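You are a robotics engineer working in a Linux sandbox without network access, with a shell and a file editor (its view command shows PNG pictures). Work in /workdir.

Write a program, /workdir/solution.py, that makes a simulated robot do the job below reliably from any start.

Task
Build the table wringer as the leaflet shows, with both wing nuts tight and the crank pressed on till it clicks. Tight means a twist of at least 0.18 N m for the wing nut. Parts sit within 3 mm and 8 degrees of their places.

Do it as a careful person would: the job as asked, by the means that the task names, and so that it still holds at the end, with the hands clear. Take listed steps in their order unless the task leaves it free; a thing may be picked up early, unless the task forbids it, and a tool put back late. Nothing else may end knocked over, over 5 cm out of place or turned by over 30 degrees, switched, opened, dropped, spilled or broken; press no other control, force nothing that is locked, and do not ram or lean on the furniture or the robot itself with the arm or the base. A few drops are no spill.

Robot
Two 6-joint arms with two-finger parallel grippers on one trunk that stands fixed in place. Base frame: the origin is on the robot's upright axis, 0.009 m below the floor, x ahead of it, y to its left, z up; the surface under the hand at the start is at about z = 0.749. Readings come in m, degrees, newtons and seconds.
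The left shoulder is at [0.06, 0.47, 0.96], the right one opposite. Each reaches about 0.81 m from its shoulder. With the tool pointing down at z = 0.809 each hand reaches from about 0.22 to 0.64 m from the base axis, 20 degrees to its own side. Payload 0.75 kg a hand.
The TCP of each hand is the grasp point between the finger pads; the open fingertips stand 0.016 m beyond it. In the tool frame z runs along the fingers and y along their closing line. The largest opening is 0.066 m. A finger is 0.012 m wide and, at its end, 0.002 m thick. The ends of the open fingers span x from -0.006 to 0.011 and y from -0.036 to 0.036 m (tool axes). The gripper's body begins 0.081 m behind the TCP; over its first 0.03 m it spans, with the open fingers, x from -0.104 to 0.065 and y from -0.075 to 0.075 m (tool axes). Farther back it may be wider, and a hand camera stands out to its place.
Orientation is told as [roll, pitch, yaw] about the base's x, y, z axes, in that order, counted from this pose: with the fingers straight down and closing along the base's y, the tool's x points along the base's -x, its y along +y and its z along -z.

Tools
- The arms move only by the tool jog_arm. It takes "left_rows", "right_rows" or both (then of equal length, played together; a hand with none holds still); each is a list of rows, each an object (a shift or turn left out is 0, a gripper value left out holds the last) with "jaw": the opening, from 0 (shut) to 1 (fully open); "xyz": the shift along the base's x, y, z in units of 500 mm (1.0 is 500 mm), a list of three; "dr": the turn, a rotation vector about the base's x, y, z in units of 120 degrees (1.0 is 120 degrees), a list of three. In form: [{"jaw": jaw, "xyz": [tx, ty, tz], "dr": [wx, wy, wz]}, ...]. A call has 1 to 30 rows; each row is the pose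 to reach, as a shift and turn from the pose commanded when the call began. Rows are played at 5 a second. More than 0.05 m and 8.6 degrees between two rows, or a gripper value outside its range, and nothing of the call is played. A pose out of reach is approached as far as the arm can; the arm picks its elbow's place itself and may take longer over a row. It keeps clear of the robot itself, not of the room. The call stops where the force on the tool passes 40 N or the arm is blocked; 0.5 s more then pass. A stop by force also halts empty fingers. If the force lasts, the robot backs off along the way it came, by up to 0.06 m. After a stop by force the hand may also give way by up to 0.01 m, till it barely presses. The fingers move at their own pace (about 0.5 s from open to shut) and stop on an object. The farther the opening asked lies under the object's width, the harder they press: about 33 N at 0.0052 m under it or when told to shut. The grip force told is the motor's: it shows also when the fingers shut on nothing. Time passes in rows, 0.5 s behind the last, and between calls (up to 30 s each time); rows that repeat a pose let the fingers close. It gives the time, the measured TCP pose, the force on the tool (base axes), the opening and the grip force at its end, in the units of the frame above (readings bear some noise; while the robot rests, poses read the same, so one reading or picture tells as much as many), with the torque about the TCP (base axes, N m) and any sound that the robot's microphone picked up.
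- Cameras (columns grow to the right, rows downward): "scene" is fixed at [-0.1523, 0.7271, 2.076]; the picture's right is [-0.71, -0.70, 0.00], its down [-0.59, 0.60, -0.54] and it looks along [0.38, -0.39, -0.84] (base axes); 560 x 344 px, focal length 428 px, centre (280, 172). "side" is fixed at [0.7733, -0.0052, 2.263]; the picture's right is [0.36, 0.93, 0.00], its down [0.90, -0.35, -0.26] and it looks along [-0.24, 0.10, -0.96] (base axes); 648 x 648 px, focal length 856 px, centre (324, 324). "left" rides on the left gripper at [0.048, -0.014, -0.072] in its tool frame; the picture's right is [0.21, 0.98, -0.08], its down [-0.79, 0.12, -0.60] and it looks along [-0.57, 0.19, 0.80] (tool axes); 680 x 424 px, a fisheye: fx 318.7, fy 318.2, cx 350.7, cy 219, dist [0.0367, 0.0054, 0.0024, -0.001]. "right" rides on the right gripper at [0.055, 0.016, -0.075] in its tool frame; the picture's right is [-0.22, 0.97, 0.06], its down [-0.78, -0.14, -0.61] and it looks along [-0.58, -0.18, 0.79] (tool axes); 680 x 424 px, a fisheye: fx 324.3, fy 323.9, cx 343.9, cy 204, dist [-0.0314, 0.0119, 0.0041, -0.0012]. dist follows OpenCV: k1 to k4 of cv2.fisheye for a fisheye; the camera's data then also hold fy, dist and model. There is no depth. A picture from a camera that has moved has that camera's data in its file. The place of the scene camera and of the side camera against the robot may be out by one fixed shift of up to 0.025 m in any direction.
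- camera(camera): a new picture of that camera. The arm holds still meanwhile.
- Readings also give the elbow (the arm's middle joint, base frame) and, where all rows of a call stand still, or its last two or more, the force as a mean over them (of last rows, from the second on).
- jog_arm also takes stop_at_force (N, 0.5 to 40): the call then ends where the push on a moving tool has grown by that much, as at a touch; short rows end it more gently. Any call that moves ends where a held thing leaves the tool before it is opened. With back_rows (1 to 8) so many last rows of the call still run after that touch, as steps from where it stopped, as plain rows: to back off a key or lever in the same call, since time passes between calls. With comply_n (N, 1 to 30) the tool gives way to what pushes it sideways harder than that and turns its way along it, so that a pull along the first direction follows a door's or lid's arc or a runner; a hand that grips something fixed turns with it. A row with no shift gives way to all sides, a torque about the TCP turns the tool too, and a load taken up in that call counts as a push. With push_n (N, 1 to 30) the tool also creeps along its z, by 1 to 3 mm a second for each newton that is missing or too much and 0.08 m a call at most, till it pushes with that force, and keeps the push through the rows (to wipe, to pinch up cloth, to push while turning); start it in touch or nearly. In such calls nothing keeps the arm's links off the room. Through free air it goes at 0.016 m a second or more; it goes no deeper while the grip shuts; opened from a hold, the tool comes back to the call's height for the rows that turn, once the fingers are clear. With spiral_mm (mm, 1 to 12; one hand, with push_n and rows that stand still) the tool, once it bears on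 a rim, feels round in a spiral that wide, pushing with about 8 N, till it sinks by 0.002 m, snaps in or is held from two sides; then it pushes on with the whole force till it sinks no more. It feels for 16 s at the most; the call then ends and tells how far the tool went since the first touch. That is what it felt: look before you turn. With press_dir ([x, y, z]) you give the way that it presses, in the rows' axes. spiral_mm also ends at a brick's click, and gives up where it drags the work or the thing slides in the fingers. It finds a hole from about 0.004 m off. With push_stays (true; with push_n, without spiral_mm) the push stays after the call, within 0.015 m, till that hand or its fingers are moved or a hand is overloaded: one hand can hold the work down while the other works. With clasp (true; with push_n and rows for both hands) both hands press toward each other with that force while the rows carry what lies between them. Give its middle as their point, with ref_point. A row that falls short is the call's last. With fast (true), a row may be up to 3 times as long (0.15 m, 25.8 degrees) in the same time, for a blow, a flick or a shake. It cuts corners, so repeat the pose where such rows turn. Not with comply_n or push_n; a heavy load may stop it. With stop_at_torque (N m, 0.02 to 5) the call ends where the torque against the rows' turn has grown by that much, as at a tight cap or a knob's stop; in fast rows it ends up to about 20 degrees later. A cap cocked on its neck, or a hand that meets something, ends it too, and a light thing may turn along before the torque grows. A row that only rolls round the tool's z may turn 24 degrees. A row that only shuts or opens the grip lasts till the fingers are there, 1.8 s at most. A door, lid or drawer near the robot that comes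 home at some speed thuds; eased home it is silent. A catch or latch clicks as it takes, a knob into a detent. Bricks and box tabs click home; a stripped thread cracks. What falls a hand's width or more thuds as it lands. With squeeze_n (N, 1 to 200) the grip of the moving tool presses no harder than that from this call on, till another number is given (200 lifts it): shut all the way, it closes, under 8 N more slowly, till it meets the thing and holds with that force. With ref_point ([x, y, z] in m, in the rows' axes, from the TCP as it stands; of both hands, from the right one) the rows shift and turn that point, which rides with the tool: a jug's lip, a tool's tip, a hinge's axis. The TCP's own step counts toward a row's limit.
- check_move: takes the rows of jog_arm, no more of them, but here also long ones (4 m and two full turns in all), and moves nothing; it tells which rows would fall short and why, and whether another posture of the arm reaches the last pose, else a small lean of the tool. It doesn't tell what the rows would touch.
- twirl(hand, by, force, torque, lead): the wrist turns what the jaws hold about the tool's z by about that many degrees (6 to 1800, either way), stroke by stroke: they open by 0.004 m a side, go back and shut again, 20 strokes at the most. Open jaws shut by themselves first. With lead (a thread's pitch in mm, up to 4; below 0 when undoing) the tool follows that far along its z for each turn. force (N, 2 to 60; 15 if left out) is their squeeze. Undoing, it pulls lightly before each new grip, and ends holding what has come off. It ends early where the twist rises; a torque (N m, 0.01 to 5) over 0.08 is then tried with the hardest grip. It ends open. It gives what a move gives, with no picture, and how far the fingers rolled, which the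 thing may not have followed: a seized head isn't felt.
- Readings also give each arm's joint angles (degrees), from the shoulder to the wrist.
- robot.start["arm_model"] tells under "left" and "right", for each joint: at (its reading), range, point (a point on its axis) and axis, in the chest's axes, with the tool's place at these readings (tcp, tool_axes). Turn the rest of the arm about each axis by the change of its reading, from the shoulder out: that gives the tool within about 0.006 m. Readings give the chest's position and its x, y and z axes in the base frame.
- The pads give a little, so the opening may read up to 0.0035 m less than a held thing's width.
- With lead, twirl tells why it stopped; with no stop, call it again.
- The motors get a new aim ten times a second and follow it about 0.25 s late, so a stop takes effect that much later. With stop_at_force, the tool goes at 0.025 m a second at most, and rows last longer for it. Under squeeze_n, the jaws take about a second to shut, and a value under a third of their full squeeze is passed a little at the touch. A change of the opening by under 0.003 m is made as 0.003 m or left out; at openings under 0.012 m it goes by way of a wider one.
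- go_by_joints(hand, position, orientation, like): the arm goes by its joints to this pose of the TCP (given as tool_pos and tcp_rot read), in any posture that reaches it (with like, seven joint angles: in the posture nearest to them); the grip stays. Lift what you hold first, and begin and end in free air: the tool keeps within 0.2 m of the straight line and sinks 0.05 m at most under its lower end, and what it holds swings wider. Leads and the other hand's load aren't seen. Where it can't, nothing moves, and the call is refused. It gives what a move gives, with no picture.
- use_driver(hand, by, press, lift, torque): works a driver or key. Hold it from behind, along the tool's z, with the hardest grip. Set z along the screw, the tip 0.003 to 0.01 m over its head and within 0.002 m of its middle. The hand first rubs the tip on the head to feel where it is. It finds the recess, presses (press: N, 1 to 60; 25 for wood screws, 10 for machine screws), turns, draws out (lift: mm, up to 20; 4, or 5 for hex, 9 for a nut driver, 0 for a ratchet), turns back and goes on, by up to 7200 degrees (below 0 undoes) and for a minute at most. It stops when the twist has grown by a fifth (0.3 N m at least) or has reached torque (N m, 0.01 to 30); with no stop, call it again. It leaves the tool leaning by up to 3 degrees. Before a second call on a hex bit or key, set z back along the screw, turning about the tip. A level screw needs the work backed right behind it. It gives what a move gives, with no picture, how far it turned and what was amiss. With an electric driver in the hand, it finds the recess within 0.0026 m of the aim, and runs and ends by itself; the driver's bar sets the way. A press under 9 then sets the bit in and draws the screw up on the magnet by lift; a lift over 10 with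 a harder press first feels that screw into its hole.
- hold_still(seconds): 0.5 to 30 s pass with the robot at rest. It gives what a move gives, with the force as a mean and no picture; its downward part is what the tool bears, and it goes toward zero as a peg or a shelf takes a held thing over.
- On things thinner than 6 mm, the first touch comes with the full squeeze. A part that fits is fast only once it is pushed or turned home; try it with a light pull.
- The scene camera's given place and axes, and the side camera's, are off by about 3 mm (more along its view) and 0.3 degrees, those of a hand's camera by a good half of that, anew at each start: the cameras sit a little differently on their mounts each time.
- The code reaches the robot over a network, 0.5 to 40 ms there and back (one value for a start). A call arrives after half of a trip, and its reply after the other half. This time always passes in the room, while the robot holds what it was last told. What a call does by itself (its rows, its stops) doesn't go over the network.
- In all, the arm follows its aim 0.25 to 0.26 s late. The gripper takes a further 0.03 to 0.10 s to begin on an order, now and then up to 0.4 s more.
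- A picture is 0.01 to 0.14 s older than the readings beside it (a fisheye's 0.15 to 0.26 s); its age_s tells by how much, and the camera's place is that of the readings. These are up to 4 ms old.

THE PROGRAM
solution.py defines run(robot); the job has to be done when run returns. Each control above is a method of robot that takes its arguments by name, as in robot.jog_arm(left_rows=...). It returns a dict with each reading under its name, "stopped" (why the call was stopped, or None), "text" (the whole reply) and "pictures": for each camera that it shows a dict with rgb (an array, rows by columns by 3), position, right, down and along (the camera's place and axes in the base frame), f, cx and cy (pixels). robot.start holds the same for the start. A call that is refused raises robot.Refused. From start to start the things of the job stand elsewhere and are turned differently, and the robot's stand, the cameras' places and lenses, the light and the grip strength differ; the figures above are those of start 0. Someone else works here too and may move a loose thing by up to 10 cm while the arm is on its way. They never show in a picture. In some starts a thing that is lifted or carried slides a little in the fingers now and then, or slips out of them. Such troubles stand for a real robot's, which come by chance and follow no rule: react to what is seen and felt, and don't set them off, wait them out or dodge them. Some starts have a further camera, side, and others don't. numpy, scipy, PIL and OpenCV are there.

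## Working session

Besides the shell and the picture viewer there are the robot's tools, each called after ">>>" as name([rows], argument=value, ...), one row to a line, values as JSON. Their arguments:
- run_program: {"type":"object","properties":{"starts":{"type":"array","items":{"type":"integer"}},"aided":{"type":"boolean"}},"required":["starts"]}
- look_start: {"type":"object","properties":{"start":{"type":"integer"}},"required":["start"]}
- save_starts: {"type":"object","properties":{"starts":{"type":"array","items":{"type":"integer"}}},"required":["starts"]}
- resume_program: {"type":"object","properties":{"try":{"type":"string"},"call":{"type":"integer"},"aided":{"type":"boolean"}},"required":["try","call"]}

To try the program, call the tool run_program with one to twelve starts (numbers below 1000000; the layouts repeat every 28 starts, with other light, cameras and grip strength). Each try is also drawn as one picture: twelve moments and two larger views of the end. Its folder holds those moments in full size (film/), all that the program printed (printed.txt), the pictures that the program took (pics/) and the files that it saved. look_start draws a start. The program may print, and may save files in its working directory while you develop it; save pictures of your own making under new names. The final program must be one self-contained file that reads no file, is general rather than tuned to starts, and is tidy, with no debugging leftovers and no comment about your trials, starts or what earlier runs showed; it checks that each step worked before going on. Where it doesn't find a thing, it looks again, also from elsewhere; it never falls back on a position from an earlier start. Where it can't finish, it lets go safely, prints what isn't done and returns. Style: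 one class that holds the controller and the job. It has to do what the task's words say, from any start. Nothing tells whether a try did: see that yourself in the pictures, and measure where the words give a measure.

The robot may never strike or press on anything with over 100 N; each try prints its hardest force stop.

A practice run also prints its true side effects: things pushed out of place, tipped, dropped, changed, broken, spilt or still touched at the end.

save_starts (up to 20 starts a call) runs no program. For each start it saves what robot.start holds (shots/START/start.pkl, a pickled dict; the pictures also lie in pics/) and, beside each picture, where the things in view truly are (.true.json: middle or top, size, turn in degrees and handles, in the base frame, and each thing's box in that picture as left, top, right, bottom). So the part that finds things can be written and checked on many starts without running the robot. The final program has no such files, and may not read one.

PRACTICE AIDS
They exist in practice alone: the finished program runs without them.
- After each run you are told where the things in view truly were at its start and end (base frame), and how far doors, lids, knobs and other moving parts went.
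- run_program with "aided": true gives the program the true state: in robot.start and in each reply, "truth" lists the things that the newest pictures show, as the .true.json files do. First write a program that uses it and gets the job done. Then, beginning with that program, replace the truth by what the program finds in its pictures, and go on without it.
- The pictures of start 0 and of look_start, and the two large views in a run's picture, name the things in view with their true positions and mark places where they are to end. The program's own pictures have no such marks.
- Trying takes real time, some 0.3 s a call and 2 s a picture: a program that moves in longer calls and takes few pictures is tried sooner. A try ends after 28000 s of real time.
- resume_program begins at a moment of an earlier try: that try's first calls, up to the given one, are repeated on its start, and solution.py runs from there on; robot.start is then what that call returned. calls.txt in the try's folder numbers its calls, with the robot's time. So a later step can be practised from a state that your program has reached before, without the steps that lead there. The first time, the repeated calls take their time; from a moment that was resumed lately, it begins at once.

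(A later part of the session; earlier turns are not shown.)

```bash
cd /workdir/src; cat f_find.py f_tow.py g_move.py | head -c 29500
```

```text
def lying(kind, pose, millimetres, degrees):
    """A prior for a thing that lies about at a pose."""
    along = pose[:3, 0] if abs(pose[2, 0]) < 0.7 else pose[:3, 2]
    return expect(kind.form, pose, (millimetres, millimetres, *kind.wobble, degrees),
                  rz(heading(along)))


def track_along(view, kind, pose, others):
    """Tracks a large thing that lies about at a pose, but may be far off along its length."""
    finds = [track(view, lying(kind, pose, 7, 3), others, 600)]
    if finds[0].weakest < 0.6 * finds[0].score:
        finds += [track(view, lying(kind, pose @ shift(side * x * MM), 7, 3), others, 400)
                  for x in (15, 30, 45, 60) for side in SIDES]
    return max(finds, key=lambda found: merit(found) * (1 + 0.15 * (found is finds[0])))


def lie_of(kind, pose):
    return max(kind.lies, key=lambda lie: lie[2, :3] @ pose[2, :3])


def nearest_twin(kind, pose, former):
    twins = pose @ kind.twins
    return twins[(twins[:, :3, :3] * former[:3, :3]).sum((1, 2)).argmax()]


def find_large(views, kind, lie, spots, yaws, others):
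    """Poses among the spots in which a large thing shows by both its paints and its edges."""
    finds = []
    for guess in sweep(views, kind.form, lie, spots, yaws, 3):
        near = best_views(views, kind.form, guess.pose, others, 3)
        if near:
            pose = track(near[0], lying(kind, guess.pose, 10, 2.5), others).pose
            found = fit(near, lying(kind, pose, 10, 2.5), others, reaches=(10, 6, 4))
            finds.append(Record(kind=kind, pose=found.pose, score=guess.score + found.score))
    return finds


def marks_shown(view, kind, pose, others):
    """How much of a thing's marks a view shows, and could show, as it lies and end for end."""
    pose, shown = fit([view], lying(kind, pose, 4, 1), others).pose, np.zeros((2, 2))
    slides = np.mgrid[-2:3, -2:3].reshape(2, -1, 1).transpose(1, 2, 0)
    for i, turned in enumerate((pose, pose @ rz(180))):
        edge = edges_in(view, kind.marks, turned, [(kind.form, turned), *others], 1.5)
        if len(edge.pixels) > 5:
            shown[:, i] = support(view, edge, edge.pixels + slides, 1.2).sum(1).max(), len(edge.pixels)
    return shown


def mosaic(views, spots, others=()):
    """The logarithm of the colours at spots of the table's plane, and where any view shows them."""
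    total = weights = 0.0
    for view in views:
        pixels, shown = unhidden(view, spots, others)
        weight = (shown / norm(spots - view.pose[:3, 3]) ** 6)[..., None]
        total, weights = total + weight * sample(view.rgb, pixels), weights + weight
    return np.log(total / (weights + 1e-9) + 8).astype(np.float32), weights[..., 0] > 0


def find_table(views, centre, height):
    """The table's rectangle, by its straight edges round a spot near its middle."""
    step, halves = 0.005, np.array([110, 200])
    cells = np.dstack(np.mgrid[-halves[0]:halves[0] + 1, -halves[1]:halves[1] + 1])
    plan, shown = mosaic(views, np.insert(centre[:2] + cells * step, 2, height, 2))
    shown = cv2.erode(np.float32(shown & (plan[..., 1] > 3.9)), np.ones((5, 5)))
    plan = blur(plan, 1) @ np.float32([[3, 0, 0], [-3, -3, 1], [0, 3, 0]])
    best = Record(score=-1)
    for yaw in np.arange(-12, 12.1, 0.5):
        pixels = (cells @ rz(yaw)[:2, :2].T + halves)[..., ::-1]
        image, weight = sample(plan, pixels), sample(shown, pixels)[..., None]
        score, middle = 0, []
        for axis, size in enumerate(np.round(TABLE_SIZE / step).astype(int)):
            slope = np.moveaxis(np.gradient(image, axis=axis) * weight, axis, 0)[:, 60:-60]
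            lines = norm(np.median(slope, 1)) ** 0.7
            pairs = lines[size:] + lines[:-size]
            score += pairs.max()
            middle.append((pairs.argmax() + size / 2 - halves[axis]) * step)
        if score > best.score:
            best = Record(score=score, pose=shift(*centre[:2], height) @ rz(yaw) @ shift(*middle))
    return best.pose


TABLE_SIZE = np.array([0.7, 1.395])


def within(points, plot, margin=0.035):
    """Tells which points lie over the table, whose middle is at plot."""
    return (np.abs(apply(inv(plot), points)[..., :2]) < TABLE_SIZE / 2 - margin).all(-1)


def tint_within(views, plot):
    """The middling colour of the table in a camera's views."""
    spots, found = grid(0.02, plot[2, 3]), []
    spots = spots[within(spots, plot)]
    for view in views:
        pixels, shown = unhidden(view, spots[norm(spots - view.pose[:3, 3]) < 0.6], ())
        found.append(sample(colours(view.rgb), pixels)[shown > 0])
    found = np.vstack(found)
    return np.median(found[norm((found - np.median(found, 0)) * [3, 3, 1]) < 0.5], 0)


def find_clutter(views, spots, plot, others):
    """Things on the table that are not of the kit, each taken for a tall drum."""
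    plan, shown = mosaic(views, spots, others)
    shown &= within(spots, plot @ shift(0.04), -0.03)
    covered = np.uint8(shown & (plan[..., 0] < np.median(plan[shown][:, 0]) - 0.6))
    rims = cv2.findContours(covered, cv2.RETR_EXTERNAL, cv2.CHAIN_APPROX_SIMPLE)[0]
    cv2.drawContours(covered, rims, -1, 1, cv2.FILLED)
    depth, drums = cv2.distanceTransform(covered, cv2.DIST_L2, 5) * norm(spots[0, 1] - spots[0, 0]), []
    while depth.max() > 0.03:
        spot, radius = spots[np.unravel_index(depth.argmax(), depth.shape)], depth.max() + 0.005
        form = shape([lathe((0, 0, 0), 2, [(0, radius / MM), (90, radius / MM)], "black")], 1.0, 10)
        drums.append(Record(kind=Record(name="clutter", form=form, small=False, marks=None), pose=shift(*spot)))
        depth[norm(spots - spot) < radius + 0.03] = 0
    return drums


def unhidden(view, points, others):
    """Pixels of points, and one for each that the view shows, else zero."""
    back = inv(view.pose)
    seen = apply(back, points)
    pixels = project(view.lens, seen)
    shown = sample(view.clear, pixels) > 0.9
    bodies = [(form, back @ pose) for form, pose in others]
    shown[shown] = cast_all(bodies, unit(seen[shown]))[0] > norm(seen[shown])
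    return pixels, shown.astype(np.float32)


def bare_field(view, plot, plane, others):
    """One for each pixel that shows the table, or a level plane over it, past the other bodies."""
    height, width = view.clear.shape
    beams = rays(view.lens, np.dstack(np.meshgrid(np.arange(1.5, width, 4), np.arange(1.5, height, 4))))
    beams, eye = beams @ view.pose[:3, :3].T, view.pose[:3, 3]
    floor = eye + beams * (plane - eye[2]) / np.minimum(beams[..., 2:], -0.05)
    return cv2.resize(unhidden(view, floor, others)[1] * within(floor, plot, 0), (width, height))


def busy_spots(views, spots, plot, others):
    """The spots of a grid that show edges running all ways, as small parts do; plainest first."""
    total, weights, plane = 0.0, 0.02, spots[0, 0, 2]
    for view in views:
        eye = view.pose[:3, 3]
        free = cv2.erode(bare_field(view, plot, plane, others), np.ones((7, 7))) > 0.9
        image = np.log(blur(view.rgb.astype(np.float32), 1) + 20)
        gy, gx = np.gradient(image, axis=(0, 1))
        gain = free / (norm(gx) ** 2 + norm(gy) ** 2 + 0.008)
        size = 0.011 * view.lens.fx / (eye[2] - plane + 0.05)
        xx, yy, xy = (blur((a * b).sum(2) * gain, size) for a, b in ((gx, gx), (gy, gy), (gx, gy)))
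        pixels, shown = unhidden(view, spots + [0, 0, 0.01], others)
        weight = blur(shown, 1.5) ** 2 * (0.4 / norm(spots - eye)) ** 4
        total = total + weight * sample(xx + yy - np.hypot(xx - yy, 2 * xy), pixels)
        weights = weights + weight
    score = total / weights
    peaks = (score == cv2.dilate(score, np.ones((9, 9)))) & (score > 0.02)
    return spots[peaks][np.argsort(-score[peaks])]


def shading(form, pose, eye, beams):
    """Four layers that a shape's picture is made of: its top, itself, its shadow and the ground."""
    beams, size = beams.reshape(-1, 3) @ pose[:3, :3], beams.shape[:2]
    far, higher = (cast(form, apply(inv(pose), eye + [0, 0, up]), beams)[0].reshape(size)
                   for up in (0, 1e-4))
    top, whole = (blur(np.float32(mask), 0.8) for mask in (higher > far + 0.9e-4, far < 9))
    return np.array([top, whole, blur(whole, 3) * (1 - whole), np.ones_like(whole)])


def resemblance(view, kinds, lies, spot, others):
    """How much of what a view shows round a spot each small kind explains, in each lie and yaw."""
    size, slide, step = 38, 13, 1.7 * MM
    eye, centre, wide = view.pose[:3, 3], spot + [0, 0, 0.012], (size + 2 * slide,) * 2
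    across = unit(np.cross(centre - eye, [1, 0, 0]))
    axes = np.array([across, np.cross(unit(centre - eye), across)]) * step
    beams = unit(centre + (np.dstack(np.indices(wide)) - (wide[0] - 1) / 2) @ axes - eye)
    pixels, weight = unhidden(view, eye + beams * (spot[2] - eye[2]) / beams[..., 2:], others)
    weight = cv2.erode(weight, np.ones((3, 3)))
    patch = np.moveaxis(sample(colours(view.rgb, 1.2), pixels) * [3, 3, 1], 2, 0)
    patch -= (patch * weight).sum((1, 2), keepdims=True) / (weight.sum() + 1e-6)

    def slid(layers, images):
        sums = np.fft.irfft2(np.fft.rfft2(layers, wide).conj() * np.fft.rfft2(images * weight))
        return np.moveaxis(sums[..., :2 * slide + 1, :2 * slide + 1], (-2, -1), (0, 1))

    variance = slid(np.ones((size, size)), np.square(patch).sum(0)) + 0.004 * size ** 2
    finds = []
    for kind, lie in ((kind, lie) for kind in kinds for lie in kind.lies[:lies]):
        odds = odds_at(view, pixels, kind.form.paints[0])
        period = kind.period if abs(lie[2, 2]) > 0.99 else 360
        for yaw in range(0, period * int((weight * odds).sum() > 15), 15):
            pose = shift(*spot) @ rz(yaw) @ lie
            layers = shading(kind.form, pose, eye, beams[slide:-slide, slide:-slide])
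            shared = slid(layers[:, None], patch)
            factors = np.linalg.solve(slid(layers[:, None] * layers, 1) + np.eye(4), shared)
            score = ((factors * shared).sum((2, 3)) / variance
                     * np.sqrt(0.01 + np.abs(slid(layers[1], odds)) / layers[1].sum()))
            beam = centre + (np.array(divmod(score.argmax(), 2 * slide + 1)) - slide) @ axes - eye
            place = eye + beam * (centre[2] - eye[2]) / beam[2]
            finds.append(Record(kind=kind, lie=lie, pose=shift(*(place - centre)) @ pose, score=score.max()))
    return sorted(finds, key=lambda found: -found.score)


def scan(view, form, poses, reach=0.014):
    """Slides a shape's outline, in each of some poses, over a view; gives the best places first."""
    eye, centre = view.pose[:3, 3], apply(poses[0], form.centre)
    slide, half = (int(view.lens.fx * size / norm(centre - eye)) for size in (reach, 1.2 * form.radius))
    origin = project(view.lens, apply(inv(view.pose), centre))
    patch = origin + np.dstack(np.indices((2 * (slide + half) + 1,) * 2)) - slide - half
    shown, finds = {}, []
    for pose in poses:
        edge, total = edges_in(view, form, pose, ()), np.zeros((2 * slide + 1,) * 2, np.float32)
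        ways = np.round(np.degrees(np.arctan2(*edge.normals.T[::-1])) / 20) % 18 * 20
        corners = np.clip(edge.pixels - origin + half + 0.5, 0, 2 * half).astype(int)
        for (x, y), key in zip(corners, zip(ways, *edge.paints)):
            if key not in shown:
                point = Record(normals=rz(key[0])[None, :2, 0], paints=np.array(key[1:])[:, None])
                shown[key] = support(view, point, patch, 1.2)
            total += shown[key][x:x + len(total), y:y + len(total)]
        pixel = origin + divmod(total.argmax(), len(total)) - slide
        beam = view.pose[:3, :3] @ rays(view.lens, pixel)
        place = eye + beam * (centre[2] - eye[2]) / beam[2]
        finds.append(Record(pose=shift(*place - centre) @ pose, score=total.max() / (len(ways) + 5)))
    return sorted(finds, key=lambda found: -found.score)


def identify(view, kinds, lies, spot, others):
    """The small things that may lie near a spot of a close view, the likeliest first."""
    guesses, finds = resemblance(view, kinds, lies, spot, others), []
    if guesses and norm((middle(guesses[0]) - spot)[:2]) > 0.016:
        guesses = resemblance(view, kinds, lies, np.append(middle(guesses[0])[:2], spot[2]), others)
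    for kind, lie in ((kind, lie) for kind in kinds for lie in kind.lies[:lies]):
        likely = [guess for guess in guesses if guess.lie is lie and guess.score > 0.3 * guesses[0].score]
        if not likely:
            continue
        yaws = np.arange(0, kind.period if abs(lie[2, 2]) > 0.99 else 360, 4)
        scanned = scan(view, kind.form, likely[0].pose @ inv(lie) @ rz(yaws) @ lie)
        fits = [*(track(view, lying(kind, guess.pose, 2.5, 7), others, 375) for guess in likely[:2]),
                *(fit([view], lying(kind, guess.pose, 2, 4), others, reaches=(3, 2, 2)) for guess in scanned[:4])]
        weight = likely[0].score ** 0.5 * (1 if lie is kind.lies[0] or kind.name == "wing nut" else 0.8)
        finds += [Record(kind=kind, pose=found.pose, score=weight * (found.score + found.weakest) / 2) for found in fits]
    return sorted(finds, key=lambda found: -found.score)


# ---------------------------------------------------------------- towing the frame

GYRATION = 0.168   # how far from its middle the frame's friction acts, at the nominal scale


def towed(pose, post, targets, scale, steps=10):
    """The poses that the frame slides through while one post is pulled straight to each target."""
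    yaw = np.full(len(targets), heading(pose[:3, 0]))
    start, poses = apply(pose, post)[:2], []
    stride = (targets - start) / steps
    for i in range(1, steps + 1):
        for _ in range(3):
            lever = rz(yaw)[:, :2, :2] @ post[:2]
            twist = lever[:, 0] * stride[:, 1] - lever[:, 1] * stride[:, 0]
            yaw = yaw + np.degrees(twist / ((GYRATION * scale) ** 2 + post[:2] @ post[:2])) / 3
        poses.append(shift(*(start + i * stride).T, pose[2, 3]) @ rz(yaw) @ shift(*-post[:2]))
    return np.stack(poses, 1)


def remoteness(poses, scale, rollers):
    """How ill the frame's poses suit the left arm's upright hand, and the way to the rollers."""
    posts = apply_each(poses, np.array([(end * CHEEK, y, 0) for end in SIDES for y in (0, STUD)])
                       * scale * MM)[..., :2]
    out = posts - SHOULDER["left"][:2]
    bearing = np.degrees(np.arctan2(out[..., 1], out[..., 0])).min(-1)
    beside = norm(posts[..., None, :] - rollers[:, :2]).min((-1, -2))
    excess = [(norm(out).max(-1) - 0.512) / 0.011, (0.29 - norm(out).min(-1)) / 0.015,
              (-42 - bearing) / 6, (0.15 - beside) / 0.015]
    return np.square(np.maximum(excess, 0)).sum(0)


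def plan_tow(arm, frame, kinds, scale, fixed, loose, plot, rollers):
    """Pulls that bring the frame into easy reach: for each, the post and the poses passed."""
    base = frame.kind.form.high
    rim = np.array([(x * base[0], y * base[1], 0) for x in np.linspace(-1, 1, 17)
                    for y in np.linspace(-1, 1, 9) if max(abs(x), abs(y)) == 1])
    strides = np.array([rz(way)[:2, 0] * length for way in range(0, 360, 15)
                        for length in (0.03, 0.06, 0.1, 0.15, 0.2, 0.26, 0.33)])
    seats = shift(0.005) @ seat_of("crank", 1, scale) @ turns_at_seat("crank")[:, None]
    cranks = seats @ np.array([grip.pose for grip in kinds["crank"].grips if grip.seats])
    alone = relief([(frame.kind.form, shift(0.6, 0, 0.7)),
                    (kinds["bar"].form, shift(0.6, 0, 0.72) @ seat_of("bar", 1, scale))], 0.7)
    usable = (clearance(alone, apply_each(shift(0.6, 0, 0.7) @ cranks, PALM)) > 3) & (cranks[..., 2, 2] < -0.4)
    cranks, swings = cranks[usable], (swing_cost(seats) * usable)[usable]
    cranks, clamps = np.array([cranks, shift(0.05) @ cranks]), clamp_paths(scale)[:, [0, -1]]
    prods = rz(180) @ shift(0.175 * scale, 0, 0.08 * scale) @ PRODS

    def final_cost(pose):
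        return (remoteness(pose, scale, rollers)
                + min(30, (effort(arm, pose @ cranks, 0.04, fixed, 0.015).max(0) + swings).min())
                + min(40, effort(arm, pose @ clamps, OPEN, fixed, 0).max(1).min()) / 2
                + min(40, effort(arm, pose @ prods, 0, fixed, 0).min()) / 3)

    def pulls(pose, end):
        post = np.array([end * CHEEK, 0, 0]) * scale * MM
        paths = towed(pose, post, apply(pose, post)[:2] + strides, scale)
        points = apply_each(paths, rim)
        free = (headroom(fixed, points) > -2 * MM).sum(-1)
        free_now = (headroom(fixed, apply(pose, rim)) > -2 * MM).sum()
        squeeze = np.array([9, 4, 1.5, 0.5, 0.15, 0, 0])
        cost = (np.maximum(squeeze[free] - squeeze[free_now] * 0.6 ** np.arange(10), 0).sum(1)
                + 3 + 6 * norm(strides) + 2.5 * (headroom(loose, points)[..., 3] < -2 * MM).mean(1)
                + np.where(within(points, plot, 0.01).all((1, 2)), 0, np.inf))
        out = apply_each(paths, post[None])[:, :, 0, :2] - SHOULDER[arm.name][:2]
        arm_of_force = np.abs((out[..., ::-1] * [1, -1] * unit(strides)[:, None]).sum(-1))
        cost += 12 * np.maximum(arm_of_force * norm(out) / 0.49 ** 2 - 1, 0).max(1)
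        grips = rz(90 - 90 * end) @ np.array([grip.pose for grip in frame.kind.grips])
        room = np.minimum(leeway(solve(arm, paths[:, 3::3, None] @ grips)).min(1),
                          leeway(solve(arm, pose @ grips))).max(1)
        return paths, cost + np.where(room > 0, 4 * np.exp(-np.maximum(room, 0) / 6), np.inf)

    beam = [Record(pose=frame.pose, cost=0.0, pulls=[])]
    best = final_cost(frame.pose), []
    for _ in range(4):
        options = []
        for node, end in ((node, end) for node in beam for end in SIDES):
            paths, costs = pulls(node.pose, end)
            hope = node.cost + costs + 2 * np.sqrt(remoteness(paths[:, -1], scale, rollers))
            options += [Record(pose=paths[i, -1], cost=node.cost + costs[i], hope=hope[i],
                               pulls=[*node.pulls, Record(end=end, poses=paths[i])])
                        for i in np.flatnonzero(node.cost + costs < best[0])]
        beam = []
        for node in sorted(options, key=lambda node: node.hope)[:400]:
            apart = [norm(apply(node.pose - other.pose, rim[::8])).max() for other in beam]
            if len(beam) < 24 and min(apart, default=1) > 0.045:
                beam.append(node)
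            if node.cost + remoteness(node.pose, scale, rollers) < best[0]:
                best = min(best, (node.cost + final_cost(node.pose), node.pulls), key=lambda b: b[0])
    return best


# ---------------------------------------------------------------- the controller and the job

# Poses high over the table: azimuth, radius, tilt and roll, as for the left hand.
OUTLOOKS = [(22, 0.44, 5, 0), (10, 0.22, -15, -25), (-15, 0.24, -15, 0), (-55, 0.36, -12, 25),
            (-50, 0.49, 10, 0), (-25, 0.5, 12, -20), (-5, 0.42, -10, 0)]
PARKED = (5, 0.24, -5, 0)
# The pan's way into its pocket: along it, towards the gripped side and up, how far it is tipped and
# turned, and the newtons with which it is pushed along and aside.
PAN_PATH = [(-9, -5, 15, 1, 0, 0, 0), (-9, -5, 4, 1, 0, 0, 0), (-9, 2, 4, 1, 0, 0, 1),
            (3, 2, 4, 1, 0, 2.3, 0.7), (3, 2, 9, 1.6, 0, 2.8, 0.7), (3, 2, 12.5, 2, 0, 4, 0.7),
            (2, 1.5, -2, 0, 0, 2, 0.5), (0, 1.5, -1, 0, 2, 0, 0.7), (0, 1.5, -1, 0, -2, 0, 0.7),
            (0, 0, -1, 0, 0, 0, 0)]
SEAT_SLACK = {"pan": (7, 4, 3, 2, 1.5, 2), "crank": (4, 1.5, 1.5, 7, 4, 3)}
# How parts may miss their seats: the pan lies on the rim, rollers slide, the crank droops and turns.
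MISSES = {"pan": [shift(x * MM, 0, z * MM) for x, z in ((0, 0), (0, 5), (-10, 5), (10, 5))],
          "cream roller": shift(MM * np.array([0, -6, 6])), "grey roller": shift(MM * np.array([0, -6, 6])),
          "crank": [shift(z=out * MM) @ ry(0.8 * out) @ rz(turn)
                    for out in (0, 6, 11, 16) for turn in range(-45, 46, 15)]}
MOST_LEAD = 0.056   # with its command farther ahead than this, an arm counts as blocked
SNUG, TIGHT, PITCH = 0.13, 0.42, 1 * MM   # twists in N m: a nut begins to bear, and is surely tight
THREAD = 5.5 * MM   # how high over its seat a loose nut rests
DECK = 10.5 * MM    # just over the frame's base and the floor of its pan
SPOT_CORNERS = np.array([(x, y, 0.003) for x in (-0.012, 0.012) for y in (-0.012, 0.012)])


class Setback(Exception):
    """A step did not work out."""


class WringerJob:
    def __init__(self, robot):
        self.robot = robot
        self.arms = {name: Record(name=name, bias=np.zeros(11), lens_shift=SAME, tint=None,
                                  sag=np.zeros(6), load=None, command=None) for name in HANDS}
        for hand, arm in self.arms.items():
            arm.mount = inv(read_tool(robot.start, hand)) @ camera_of(robot.start["pictures"][hand])[1]
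        self.table, self.scale, self.busy = 0.74, 1.0, None
        self.snapped, self.frame_astray, self.overshoots = False, False, defaultdict(float)
        self.sightings, self.things, self.swept = [], [], []
        self.note(robot.start)

    # ------------------------------------------------------------ moving

    def note(self, reply):
        self.reply = reply
        self.snapped |= any(sound in str(reply.get("heard")) for sound in ("snap", "click"))
        for arm in self.arms.values():
            arm.joints = postures(arm.name, read_tool(reply, arm.name))
            arm.tool = biased(arm.name, arm.bias, arm.joints)
            arm.width = reply[arm.name + "_width"]
        return reply

    def learn_sag(self, arm, travel):
        """Learns how far the joints rest from their command, friction aside."""
        lag = arm.joints - postures(arm.name, arm.command)
        shown = np.where(np.abs(travel) > 0.13, lag + np.sign(travel) * PLAY,
                         np.clip(arm.sag, lag - PLAY, lag + PLAY))
        arm.sag = np.clip(arm.sag + (0.85 if norm(travel) > 10 else 0.6) * (shown - arm.sag), -4, 4)
        arm.aim = arm.joints

    def reset_command(self, arm, joints):
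        """Goes to a posture by an absolute order, after which the commanded pose is known."""
        pose = forward(arm.name, joints)
        turn = Rotation.from_matrix((pose @ DOWN)[:3, :3]).as_euler("xyz", degrees=True)
        side = -OUTWARD[arm.name]
        like = np.insert(joints * [side, 1, 1, side, 1, side], 2, 0)
        self.note(self.robot.go_by_joints(hand=arm.name, position=pose[:3, 3].tolist(),
                                          orientation=turn.tolist(), like=like.tolist()))
        arm.command, arm.aim, arm.sag, arm.in_step = pose, arm.joints, arm.joints - joints, True

    def follow(self, arm, path, opening=None, free=True, **options):
        """Plays postures as rows, leading each joint by its sag and friction.

        free tells that the move ends without touching anything. Gives why it stopped, if it did.
        """
        orders, mark, before = [], arm.aim, arm.joints
        lead = np.clip(postures(arm.name, arm.command) + arm.sag - arm.aim, -PLAY, PLAY) * 0.7
        for joints in path:
            going = np.abs(joints - mark) > 0.05
            before = np.where(going & ((joints - mark) * lead < 0), mark, before)
            lead = np.where(going, np.sign(joints - mark) * PLAY, lead)
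            mark = np.where(going, joints, mark)
            orders.append(forward(arm.name, joints - arm.sag + lead))
        jaw = {} if opening is None else {"jaw": float(np.clip(opening / OPEN, 0, 1))}
        for first in range(0, len(orders), 30):
            poses = [arm.command, *orders[first:first + 30]]
            strides = norm(np.reshape([gap(b, a) for a, b in zip(poses, poses[1:])], (-1, 2, 3)))
            fast = {"fast": True} if (strides > (0.049, 0.148)).any() else {}
            rows = [{"xyz": (step[:3] / 0.5).tolist(), "dr": (np.degrees(step[3:]) / 120).tolist(),
                     **jaw} for step in (gap(pose, arm.command) for pose in poses[1:])]
            self.note(self.robot.jog_arm(**{arm.name + "_rows": rows}, **fast, **options))
            arm.command, arm.aim = poses[-1], path[-1]
            if self.reply["stopped"]:
                self.lose_step(arm)
                if "left the tool" in self.reply["stopped"]:
                    raise Setback("it has slipped out of the fingers")
                return self.reply["stopped"]
        if free:
            self.learn_sag(arm, arm.joints - before)
        return None

    def lose_step(self, arm):
        """After a stop the robot commands the pose that it has reached."""
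        arm.command, arm.aim, arm.in_step = forward(arm.name, arm.joints - arm.sag), arm.joints, False

    def line(self, arm, *poses, pace=0.03, **options):
        """Moves the tool straight from pose to pose."""
        rows = [arm.aim]
        for pose in poses:
            start = biased(arm.name, arm.bias, rows[-1])
            step = gap(pose, start)
            path = solve(arm, np.array([moved(start, t * step) for t in np.linspace(0, 1, 25)]))
            if leeway(path).min() < min(-4, leeway(path[0])):
                raise Setback("it is out of reach")
            rows.extend(paced(arm.name, path, pace))
        return self.follow(arm, rows[1:], **options)

    def settle(self, arm, pose, within=1.0, tries=3):
        """Corrects the tool until it is within some millimetres of a pose, sideways above all."""
        for _ in range(tries):
            error = gap(pose, arm.tool)
            if norm(error[3:]) < np.radians(0.7 * within):
                error[3:] = 0
            if norm(error * [1, 1, 0.35, 0.03, 0.03, 0.03]) < within * MM:
                return
            goal = solve(arm, moved(arm.tool, error))
            self.follow(arm, paced(arm.name, np.linspace(arm.aim, goal, 3), 0.015))

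    def push(self, arm, tools, forces, rows=3):
        """Takes the tool through poses, leading the soft joints so that the fingertips exert forces."""
        path = [arm.aim]
        for joints, force in zip(solve(arm, np.reshape(tools, (-1, 4, 4))), np.reshape(forces, (-1, 3))):
            levers = levers_of(arm.name, joints)
            led = joints + np.degrees(levers @ force / STIFFNESS)
            most = np.degrees(MOST_LEAD / max(norm(levers[0]), 0.49))
            led[0] = np.clip(led[0], arm.joints[0] - most, arm.joints[0] + most)
            path.extend(np.linspace(path[-1], led, 1 + rows + int(np.abs(led - path[-1]).max() / 2))[1:])
        return self.follow(arm, path[1:], free=False)

    def shove(self, arm, goal, way, most):
        """Presses along a way towards a pose, just hard enough to make headway, and then eases off.

        Pressed harder, the thing would break loose and the soft arm would spring far past the goal.
        """
        levers = levers_of(arm.name, arm.joints)
        give = way @ (levers.T / STIFFNESS @ levers) @ way
        lead, headway, aside, left = 0, 0, np.zeros(3), gap(goal, arm.tool)[:3] @ way
        for _ in range(80):
            if left < 0.6 * MM or lead > min(MOST_LEAD, most * give):
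                break
            if lead < 6 * give or headway < 0.25 * MM:
                lead += np.clip(0.8 * left, MM, max(1.5 * give, 2 * MM))
            if self.push(arm, shift(*aside - way * left) @ goal, way * lead / give, 3 + int(lead / give / 2)):
                break
            error = gap(goal, arm.tool)[:3]
            self.trace("prod F%.1f r%.0f/%.0f" % (lead / give, -way @ self.reply["left_ft_force"], norm(np.array(self.reply["left_ft_force"]))), None, self.frame, gap(inv(self.frame.pose) @ arm.tool, inv(self.frame.pose) @ goal))
            headway, left = left - error @ way, error @ way
            lead, aside = max(lead - headway, 0), 0.6 * (aside + error - left * way)
        self.push(arm, arm.tool, way * min(0.15 * lead / give, 5), 5)

    def take_turn(self, arm):
        """Only one arm at a time leaves its parking place."""
        if self.busy is not None and self.busy is not arm:
            self.go_aloft(self.busy, PARKED)
        self.busy = arm

    def travel(self, arm, pose, opening=None):
        """Moves the tool to a pose by a route that keeps it and its load clear of everything."""
        self.take_turn(arm)
        goal = solve(arm, pose)
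        if leeway(goal) < -4:
            raise Setback("it is out of reach")
        carried = finger_points(max(arm.width, opening or 0))
        if arm.load:
            carried = np.vstack([carried, apply(arm.hold, sketch(arm.load.kind.form))])
        route, clear = safest_route(arm, goal, carried, self.ground(arm.load))
        paces = np.array([9, 12, 14, 17, 22, 32, 40 if arm.load else 60]) * MM
        if self.follow(arm, paced(arm.name, route, minimum_filter1d(paces[clear], 5)), opening):
            raise Setback("the arm was stopped on its way")
        if not arm.in_step:
            self.reset_command(arm, postures(arm.name, arm.command))

    def go_aloft(self, arm, outlook):
        azimuth, radius, tilt, roll = outlook
        side = OUTWARD[arm.name]
        pose = polar(arm.name, side * azimuth, radius, 1.08, tilt, side * roll)
        if arm.command is None:
            self.reset_command(arm, solve(arm, pose))
        else:
            self.travel(arm, pose, OPEN)
        self.busy = None if outlook is PARKED else arm
```

```bash
cd /workdir/src; cat f_find.py f_tow.py g_move.py | tail -c +29400; cat f_plan.py
```

```text
# ---------------------------------------------------------------- room on the table

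CELL, MAP_CORNER, MAP_SIZE = 2.5 * MM, np.array([-0.1, -1.0]), np.array([460, 880])
MARGINS = np.array([1.5, 4, 7, 12, 20, 32]) * MM


def level(pose, height):
    """The pose with the same place and heading that stands upright at a height."""
    return shift(*pose[:2, 3], height) @ rz(heading(pose[:3, 0]))


def grid(step, height):
    x, y = np.mgrid[0.17:0.9:step, -0.85:1.1:step]
    return np.dstack([x, y, np.full_like(x, height)])


def ring(millimetres, count):
    return millimetres * MM * rz(np.linspace(90, 450, count, endpoint=False))[:, :2, 0]


def middle(thing):
    return apply(thing.pose, thing.kind.form.centre)


def corners_of(thing):
    return apply(thing.pose, thing.kind.form.corners)


def berth(points, corners):
    """How far, seen from above, points lie outside the hull of some corners."""
    sides = ConvexHull(corners[:, :2]).equations
    return (points[..., :2] @ sides[:, :2].T + sides[:, 2]).max(-1)


def sketch(form, count=60):
    """A few points spread over a shape's edges."""
    points = np.vstack([form.corners, form.points, form.rims[:, :3] - form.rims[:, 6:7] * [0, 0, 1]
                        * np.abs(form.rims[:, 3:4])])
    chosen, far = [], norm(points - form.centre)
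    while len(chosen) < count and far.max() > 0.011:
        chosen.append(points[far.argmax()])
        far = np.minimum(far if len(chosen) > 1 else np.inf, norm(points - chosen[-1]))
    return np.array(chosen)


def cells_of(points):
    return np.clip((points[..., :2] - MAP_CORNER) / CELL + 0.5, 0, MAP_SIZE - 1).astype(np.int32)


def relief(bodies, table):
    """Heights of the table, the robot's stand and the bodies, widened by each of the margins."""
    x, y = MAP_CORNER[:, None, None] + CELL * np.mgrid[:MAP_SIZE[0], :MAP_SIZE[1]]
    heights = np.where((x < 0.18) & (np.abs(y) < 0.64), 0.85, table).astype(np.float32)
    heights[np.hypot(x - 0.06, np.abs(y) - 0.47) < 0.085] = 1.0
    for form, pose in bodies:
        cells = cells_of(apply(pose, form.corners))
        area = tuple(slice(a, b + 1) for a, b in zip(cells.min(0), cells.max(0)))
        eye = apply(pose, form.centre) + [0, 0, 60]
        beams = unit(np.dstack([x[area], y[area], 0 * x[area] + table]).reshape(-1, 3) - eye)
        top = eye[2] + cast(form, apply(inv(pose), eye), beams @ pose[:3, :3])[0] * beams[:, 2]
        top = np.where(top > table, np.maximum(top, table + 6 * MM), table)
        heights[area] = np.maximum(heights[area], top.reshape(x[area].shape))
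    discs = [np.uint8(np.hypot(*np.mgrid[-13:14, -13:14]) <= m / CELL + 0.5) for m in MARGINS]
    return Record(table=table, tops=np.dstack([cv2.dilate(heights, disc) for disc in discs])
                  .reshape(-1, len(MARGINS)))


def headroom(ground, points):
    """For each set of points and each margin, the least height above the relief."""
    cells = cells_of(points)
    tops = ground.tops[cells[..., 0] * MAP_SIZE[1] + cells[..., 1]]
    return (points[..., 2:].astype(np.float32) - tops).min(-2)


def clearance(ground, points):
    """For each set of points, by how many of the margins it is clear of the relief."""
    return (headroom(ground, points) > 0.8 * MARGINS).sum(-1)


def finger_points(opening):
    sections = [(16, -2.6, 7.6, 0, 2), (8, -5.4, 9.2, 1, 5.5), (0, -8.2, 10.8, 1.5, 9),
                (-12, -12.5, 13.2, 3, 14), (-30, -19, 17, 4, 22), (-44, -25, 26, 3, 31),
                (-62, -31, 28, 3, 35)]
    return np.array([(x, side * (opening / MM / 2 + y), z) for z, x0, x1, y0, y1 in sections
                     for side in SIDES for x, y in ((x0, y0), (x0, y1), (x1, y0), (x1, y1),
                                                    ((x0 + x1) / 2, y1))]) * MM


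def palm_points():
    across = np.interp(np.linspace(-108, 72, 9), [-108, -45, 45, 72], [32, 77, 77, 36])
    points = [(x, y, -60) for x in (32, 51, 70) for y in (-34, -12, 12, 34)]
    for x, half in zip(np.linspace(-108, 72, 9), across):
        points += [(x, y, -78) for y in np.linspace(-half, half, round(half / 11) + 1)]
        points += [(x, side * half, z) for side in SIDES for z in (-112, -145)]
    return np.array(points) * MM


def prod_poses():
    """Poses in which a corner of the shut fingertips pushes on a shaft's end, clear of the cheek.

    The end lies at the origin and faces along x.
    """
    tools = np.array([rz(way) @ rx(lean) @ rz(roll) @ DOWN for way in range(-10, 191, 10)
                      for lean in (40, 50, 60, 70) for roll in range(-180, 1, 30)])
    tips = apply_each(tools, MM * np.array([(x, y, 16) for x in (-2.6, 7.6) for y in (-1.5, 1.5)]))
    corners = tips[np.arange(len(tips)), tips[..., 0].argmin(1)]
    tools = shift(*-(corners + (tips.mean(1) - corners) * [0, 0.25, 0.25]).T) @ tools
    for points, face, width in ((finger_points(0), -0.005, 0.042), (PALM, 0.012, 0.052)):
        x, y, _ = apply_each(tools, points).T
        tools = tools[((x > face) | (np.abs(y) > width)).all(0)]
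    return tools


PALM = palm_points()
PRODS = prod_poses()


def arm_points(tools, joints):
    """Points on the gripper's body and under the forearm."""
    waist, slope = np.radians(joints[..., 0]), np.radians(joints[..., 1] + joints[..., 2])
    along = np.stack([np.cos(waist) * np.sin(slope), np.sin(waist) * np.sin(slope), np.cos(slope)], -1)
    aside = np.stack([-np.sin(waist), np.cos(waist), 0 * waist], -1)
    axes = np.stack([along, aside, np.cross(aside, along)], -2)
    forearm = np.array([(-back, y, 0.04) for back in np.arange(0, 0.23, 0.028) for y in (-0.03, 0, 0.03)])
    wrist = apply_each(tools, np.array([[0, 0, -HAND]]))
    return np.concatenate([apply_each(tools, PALM), wrist + forearm @ axes], -2)


def effort(arm, tools, opening, ground, rise=0.04, weight=0):
    """How awkward it is for an arm to bring its tool to each pose; infinite where it cannot."""
    joints = solve(arm, tools)
    room = np.minimum(leeway(joints), leeway(solve(arm, shift(z=rise) @ tools)) + 2)
    cost = np.where(room > 0, 4 * np.exp(-np.maximum(room, 0) / 6) + 2 * (1 + tools[..., 2, 2]), np.inf)
    cost += np.maximum([2 * (joints[..., 1] - 64), (np.abs(joints[..., 3]) - 105) / 5,
                        (26 - joints[..., 4]) / 3], 0).sum(0)
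    if weight:
        spare = payload(joints) - weight
        cost += np.where(spare > -0.3, 40 * np.exp(-3 * np.maximum(spare, -0.3)), np.inf)
    can = np.isfinite(cost)
    fingers = headroom(ground, apply_each(tools[can], finger_points(opening))) > -1.5 * MM
    cost[can] += np.array([np.inf, 3, 1, 0.3, 0, 0, 0])[fingers.sum(-1)]
    can = np.isfinite(cost)
    body = clearance(ground, arm_points(tools[can], joints[can]))
    cost[can] += np.array([np.inf, 8, 3, 1.2, 0.4, 0, 0])[body]
    return cost


def grip_efforts(arms, kind, poses, ground, rise=0.04, share=1.0):
    """Efforts by arm, grip, pose and twin for bearing a share of a thing's weight at some poses."""
    twins, weight = np.reshape(poses, (-1, 1, 4, 4)) @ kind.twins, share * kind.weight
    return np.array([[effort(arm, twins @ grip.pose, grip.opening, ground, rise, weight) + grip.cost
                      + slant_cost(kind, twins @ grip.pose) for grip in kind.grips] for arm in arms])


def slant_cost(kind, tools):
    """The fingers close level, unless they hold something round."""
    round_thing = "roller" in kind.name or kind.name == "crank"
    return np.where(round_thing | (np.abs(tools[..., 2, 1]) < 0.25), 0, np.inf)


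def relay(arms, thing, stops, final, ground, later, must_stop):
    """The first leg of the easiest way to get a thing into a grip from which it can be seated.

    final holds the effort of seating by arm and grip; on the way the thing may be put down at
    any of the stops, for another grip or the other arm.
    """
    here, roller = grip_efforts(arms, thing.kind, thing.pose, ground), "roller" in thing.kind.name
    if roller:   # at a pinch, it is drawn nearer until it rises
        here = np.minimum(here, grip_efforts(arms, thing.kind, thing.pose, ground, share=0.85) + 20)
    here = here[:, :, 0] + thing.grudges
    onward = final + (np.inf if must_stop else 0)
    if (here.min(-1) + onward).min() > 9:
        there = grip_efforts(arms, thing.kind, stops.poses, later)
        if roller:
            ends = grip_efforts(arms, thing.kind, stops.poses[:len(stops.poses) // 3], later, 0.02, 0)
            there = np.maximum(there, ends[:, :, stops.settles])
        holding, least = final, there.min(-1)
        for _ in range(4):
            lying_there = (least + holding[..., None]).min((0, 1))[stops.settles]
            through = least + lying_there + stops.costs + 5
            holding = np.minimum(final, through.min(-1, initial=np.inf))
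        onward = np.minimum(onward, through.min(-1, initial=np.inf))
    total = here + onward[..., None]
    a, g, t = np.unravel_index(total.argmin(), total.shape)
    if np.isinf(total.min()):
        raise Setback("no grip is within reach")
    leg = Record(arm=arms[a], grip=thing.kind.grips[g], twin=thing.kind.twins[t], choice=(a, g),
                 stop=None, lifts=True, cost=total.min())
    if must_stop or onward[a, g] < final[a, g]:
        i = through[a, g].argmin()
        twin = thing.kind.twins[there[a, g, i].argmin()]
        leg.stop, leg.settled = stops.poses[i] @ twin, stops.poses[stops.settles[i]]
    return leg


def odd_pinch(arms, thing, ground):
    """The easiest way to pinch a small thing about its middle, whichever way it is turned."""
    points, best = apply(thing.pose, sketch(thing.kind.form)), Record(cost=np.inf)
    boss = {"wing nut": (0, 0, 0.007), "crank": (0, 0, 0.013)}.get(thing.kind.name)
    centre = apply(thing.pose, boss or thing.kind.form.centre)
    points = points[norm(points - centre) < 0.036]
    dice = np.random.default_rng(thing.failures)   # after a failure, it tries another way
    for yaw in range(0, 360, 10):
        extent = apply(rz(-yaw), points - centre)[:, 1]
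        opening = min(np.ptp(extent) + 0.009, OPEN)
        tools = (shift(*centre) @ rz(yaw) @ shift(y=(extent.min() + extent.max()) / 2)
                 @ ry(np.arange(-55, 56, 5)) @ DOWN @ inv(TIP))
        for arm in arms:
            costs = effort(arm, tools, opening, ground, 0.02) + 30 * opening
            costs += dice.uniform(0, min(thing.failures // 2, 3), len(tools))
            if costs.min() < best.cost:
                grip = Record(pose=inv(thing.pose) @ tools[costs.argmin()], width=None, opening=opening)
                best = Record(arm=arm, grip=grip, twin=SAME, stop=None, lifts=True, cost=costs.min())
    if np.isinf(best.cost):
        raise Setback("no hand can get at it")
    return best


def bar_slide(arms, bar, ground, plot):
    """A way to slide the bar by a corner of its head to where it can be lifted by its middle."""
    scale, centre, legs = bar.kind.form.high[0] / 155, middle(bar), []
    steps = [np.append(rz(way)[:3, 0] * length, [0, 0, turn]) for way in range(0, 360, 30)
             for length in (0.05, 0.1, 0.15) for turn in (0, 0.5, -0.5)]
    paths = np.array([[moved(bar.pose, t * step) for t in (0.2, 0.4, 0.6, 0.8, 1)] for step in steps])
    points = apply_each(paths, sketch(bar.kind.form) * [1, 1, 0])
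    stops = paths[(headroom(ground, points)[..., 1] > -0.005).all(1) & within(points, plot, 0).all((1, 2)), -1]
    onward = np.minimum(grip_efforts(arms, bar.kind, stops, ground).min((0, 1, 3)), 100 * stops[:, 0, 3])
    lugs = [grip for x in SIDES for y in SIDES for grip in pinches((x * CHEEK, y * 26, 7.5), rz(90), 40)]
    for arm, grip in ((arm, grip) for grip in sized(lugs, scale / MM) for arm in arms):
        costs = effort(arm, np.vstack([[bar.pose], stops]) @ grip.pose, grip.opening, ground, 0.01)
        legs += [Record(arm=arm, grip=grip, twin=SAME, stop=stop, lifts=False, cost=cost)
                 for stop, cost in zip(stops, costs[0] + costs[1:] + onward) if np.isfinite(cost)]
    if not legs:
        raise Setback("no hand can get at it")
    return min(legs, key=lambda leg: leg.cost + 5 * norm(leg.stop[:3, 3] - centre))


def free_stops(kind, ground, plot, lies=1, count=1000):
    """Poses on the bare table in which a thing may be put down, most of them between the arms.

    Each settles into one of them: a nut rights itself, and a roller is slid on along its axis.
    """
    dice, roller = np.random.default_rng(0), "roller" in kind.name
    x, y, yaw, luck = dice.uniform([0.2, -0.5, 0, 0], [0.75, 1, 360, 1], (40 * count, 4)).T
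    nearer, farther = (np.hypot(x - 0.06, np.abs(y) + side * 0.47) for side in (-1, 1))
    keep = (nearer < 0.66) & ((farther < 0.7) | (luck < (0.12 if kind.small or roller else 1)))
    order = np.argsort(roller * np.where(luck < 0.015, 0, nearer + farther)[keep], kind="stable")
    places = (shift(x[keep], y[keep], ground.table) @ rz(yaw[keep]))[order]
    lies = [shift(z=kind.form.high[2])] if roller else kind.lies[:lies + (kind.name in ("crank", "wing nut"))]
    points = np.vstack([apply(lie, sketch(kind.form)) for lie in lies]) * [1, 1, 0]

    def costs_at(places):
        spread = apply_each(places, np.vstack([points, points[:24] * [1, 0.2, 0]]))
        free = (headroom(ground, spread) > -2 * MM).sum(1) * within(spread, plot, 0.04 * kind.small).all(1)
        return np.where(free >= 4 + kind.small, (6 - free) * 0.7, np.inf)

    places = places[np.isfinite(costs_at(places))][:count * (1 + roller) // len(kind.twins) // len(lies)]
    landings = [(lie, 0, i) for i, lie in enumerate(lies)]
    if kind.name == "wing nut":
        landings += [(shift(z=abs(lean) / 8 * MM) @ ry(lean), (lean / 12) ** 2, 1) for lean in (10, -10, 18, -18)]
    if roller:
        landings += [(shift(x) @ lies[0], 8 + costs_at(places @ shift(x)), 0) for x in (0.14, -0.14)]
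    return Record(poses=np.vstack([places @ lie for lie, _, _ in landings]),
                  costs=np.hstack([costs_at(places) + cost for _, cost, _ in landings]),
                  settles=np.hstack([np.arange(len(places)) + i * len(places) for _, _, i in landings]))


def raised(arm, joints, height):
    """The posture with the tool that much higher, drawn in as far as the arm's reach demands."""
    if not height:
        return joints
    pose = shift(z=height) @ forward(arm.name, joints)
    wrist = pose[:3, 3] - HAND * pose[:3, 2] - SHOULDER[arm.name]
    most = np.sqrt(max(0.598 ** 2 - wrist[2] ** 2, 0.01))
    pose[:2, 3] -= unit(wrist[:2]) * max(0, norm(wrist[:2]) - most)
    return np.clip(postures(arm.name, pose), JOINT_LOW, JOINT_HIGH)


def way_off(arm, tool, ground):
    """The direction in which a tool best leaves a pose: back along itself, or else more upwards."""
    ways = unit(np.linspace(-tool[:3, 2], [0, 0, 1], 4))
    tools = np.array([shift(*ways.T * far) @ tool for far in (0.025, 0.05, 0.075)])
    clear = clearance(ground, arm_points(tools, solve(arm, tools))).min(0)
    return ways[np.minimum(clear, 4).argmax()]


def safest_route(arm, goal, carried, ground):
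    """Postures from the arm's aim to the goal that keep the hand and its load off the relief.

    It also gives the clearance of each step.
    """
    heights = (0, 0.04, 0.1, 0.17, 0.26)
    ups, downs = ([raised(arm, joints, height) for height in heights
                   if not height or forward(arm.name, joints)[2, 3] + height < ground.table + 0.42]
                  for joints in (arm.aim, goal))

    def leg(a, b):
        path = np.linspace(a, b, 2 + int(norm((b - a) * [1, 1, 0.6, 0.4, 0.4, 0.3]) / 1.5))
        tools = biased(arm.name, arm.bias, path)
        points = np.concatenate([apply_each(tools, carried), arm_points(tools, path)], 1)
        clear = clearance(ground, points)
        risk = np.array([400, 60, 25, 10, 4, 2, 1])[clear]
        return Record(cost=(risk[1:] + risk[:-1]) @ norm(np.diff(points, axis=0)).max(1),
                      path=path[1:], clear=clear[1:])

    climbs, descents = ([leg(a, b) for a, b in zip(ups, ups[1:])],
                        [leg(b, a) for a, b in zip(downs, downs[1:])])
    legs = min(([*climbs[:i], leg(ups[i], downs[j]), *descents[:j][::-1]]
                for i, j in np.ndindex(len(ups), len(downs))),
               key=lambda legs: sum(leg.cost for leg in legs))
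    return np.vstack([arm.aim, *(leg.path for leg in legs)]), np.hstack([leg.clear for leg in legs])


def seat_of(name, end, scale):
    """Where a part belongs, in the frame's axes; end tells which cheek it goes to."""
    x, y, z = {"pan": (0, 0, 7), "bearing": (CHEEK, 0, SLOT_FLOOR), "cream roller": (0, 0, AXIS),
               "grey roller": (0, 0, AXIS + 40), "brass block": (CHEEK, 0, 124.7),
               "buffer": (CHEEK, 0, 159.5), "bar": (0, 0, POST_TOP),
               "wing nut": (CHEEK, STUD, POST_TOP + 14), "crank": (158.5, 0, AXIS)}[name]
    return shift(*np.array([x * end, y, z]) * scale * MM) @ ry(90 * (name == "crank"))


def turns_at_seat(name):
    """The turns about its own z that a part is free to have at its seat."""
    return rz(np.arange(0, 360, 15)) if name in ("wing nut", "crank") else SAME[None]


def swing_cost(cranks):
    """Let go with its handle high, a crank that is not yet home would swing off."""
    return 12 * np.maximum(cranks[..., 2, 0] + 0.7, 0)


def short_of(name, seat, distance):
    """The pose in which a part has that far left to go to its seat, in the frame's axes."""
    return (shift(x=distance) if name == "crank" else shift(z=distance)) @ seat


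def misfit(name, pose, place):
    """The gap from a place to a part's pose in the frame's axes, but for the turn that is free."""
    if name in ("pan", "bearing", "brass block", "bar"):
        return gap(pose, place)
    axis = 0 if "roller" in name else 2
    return np.append((pose - place)[:3, 3], np.cross(place[:3, axis], pose[:3, axis]))


def sits(kind, error):
    if kind.name == "pan":   # anywhere in its pocket, but not with an edge on the rim
        highest = error[2] + np.abs(error[3:5]) @ kind.form.high[1::-1]
        return norm(error[:2]) < 3.2 * MM and highest < 3.5 * MM
    along = 2.6 if "roller" in kind.name else 5   # slots, pegs and studs leave the others little play
    return norm(error[:3] / [along, 5, 3.5]) < MM and norm(error[3:]) < np.radians(7)


STAGES = {"pan": (14, 6, 0), "bearing": (127, 119.7, 62), "cream roller": (111, 91, 0),
          "grey roller": (71, 51, 0), "brass block": (62, 55, 0), "buffer": (26, 11.5, 0),
          "bar": (33, 26.3, 0), "wing nut": (19, 12.3, 0), "crank": (45.5, 21.5, 5)}
```

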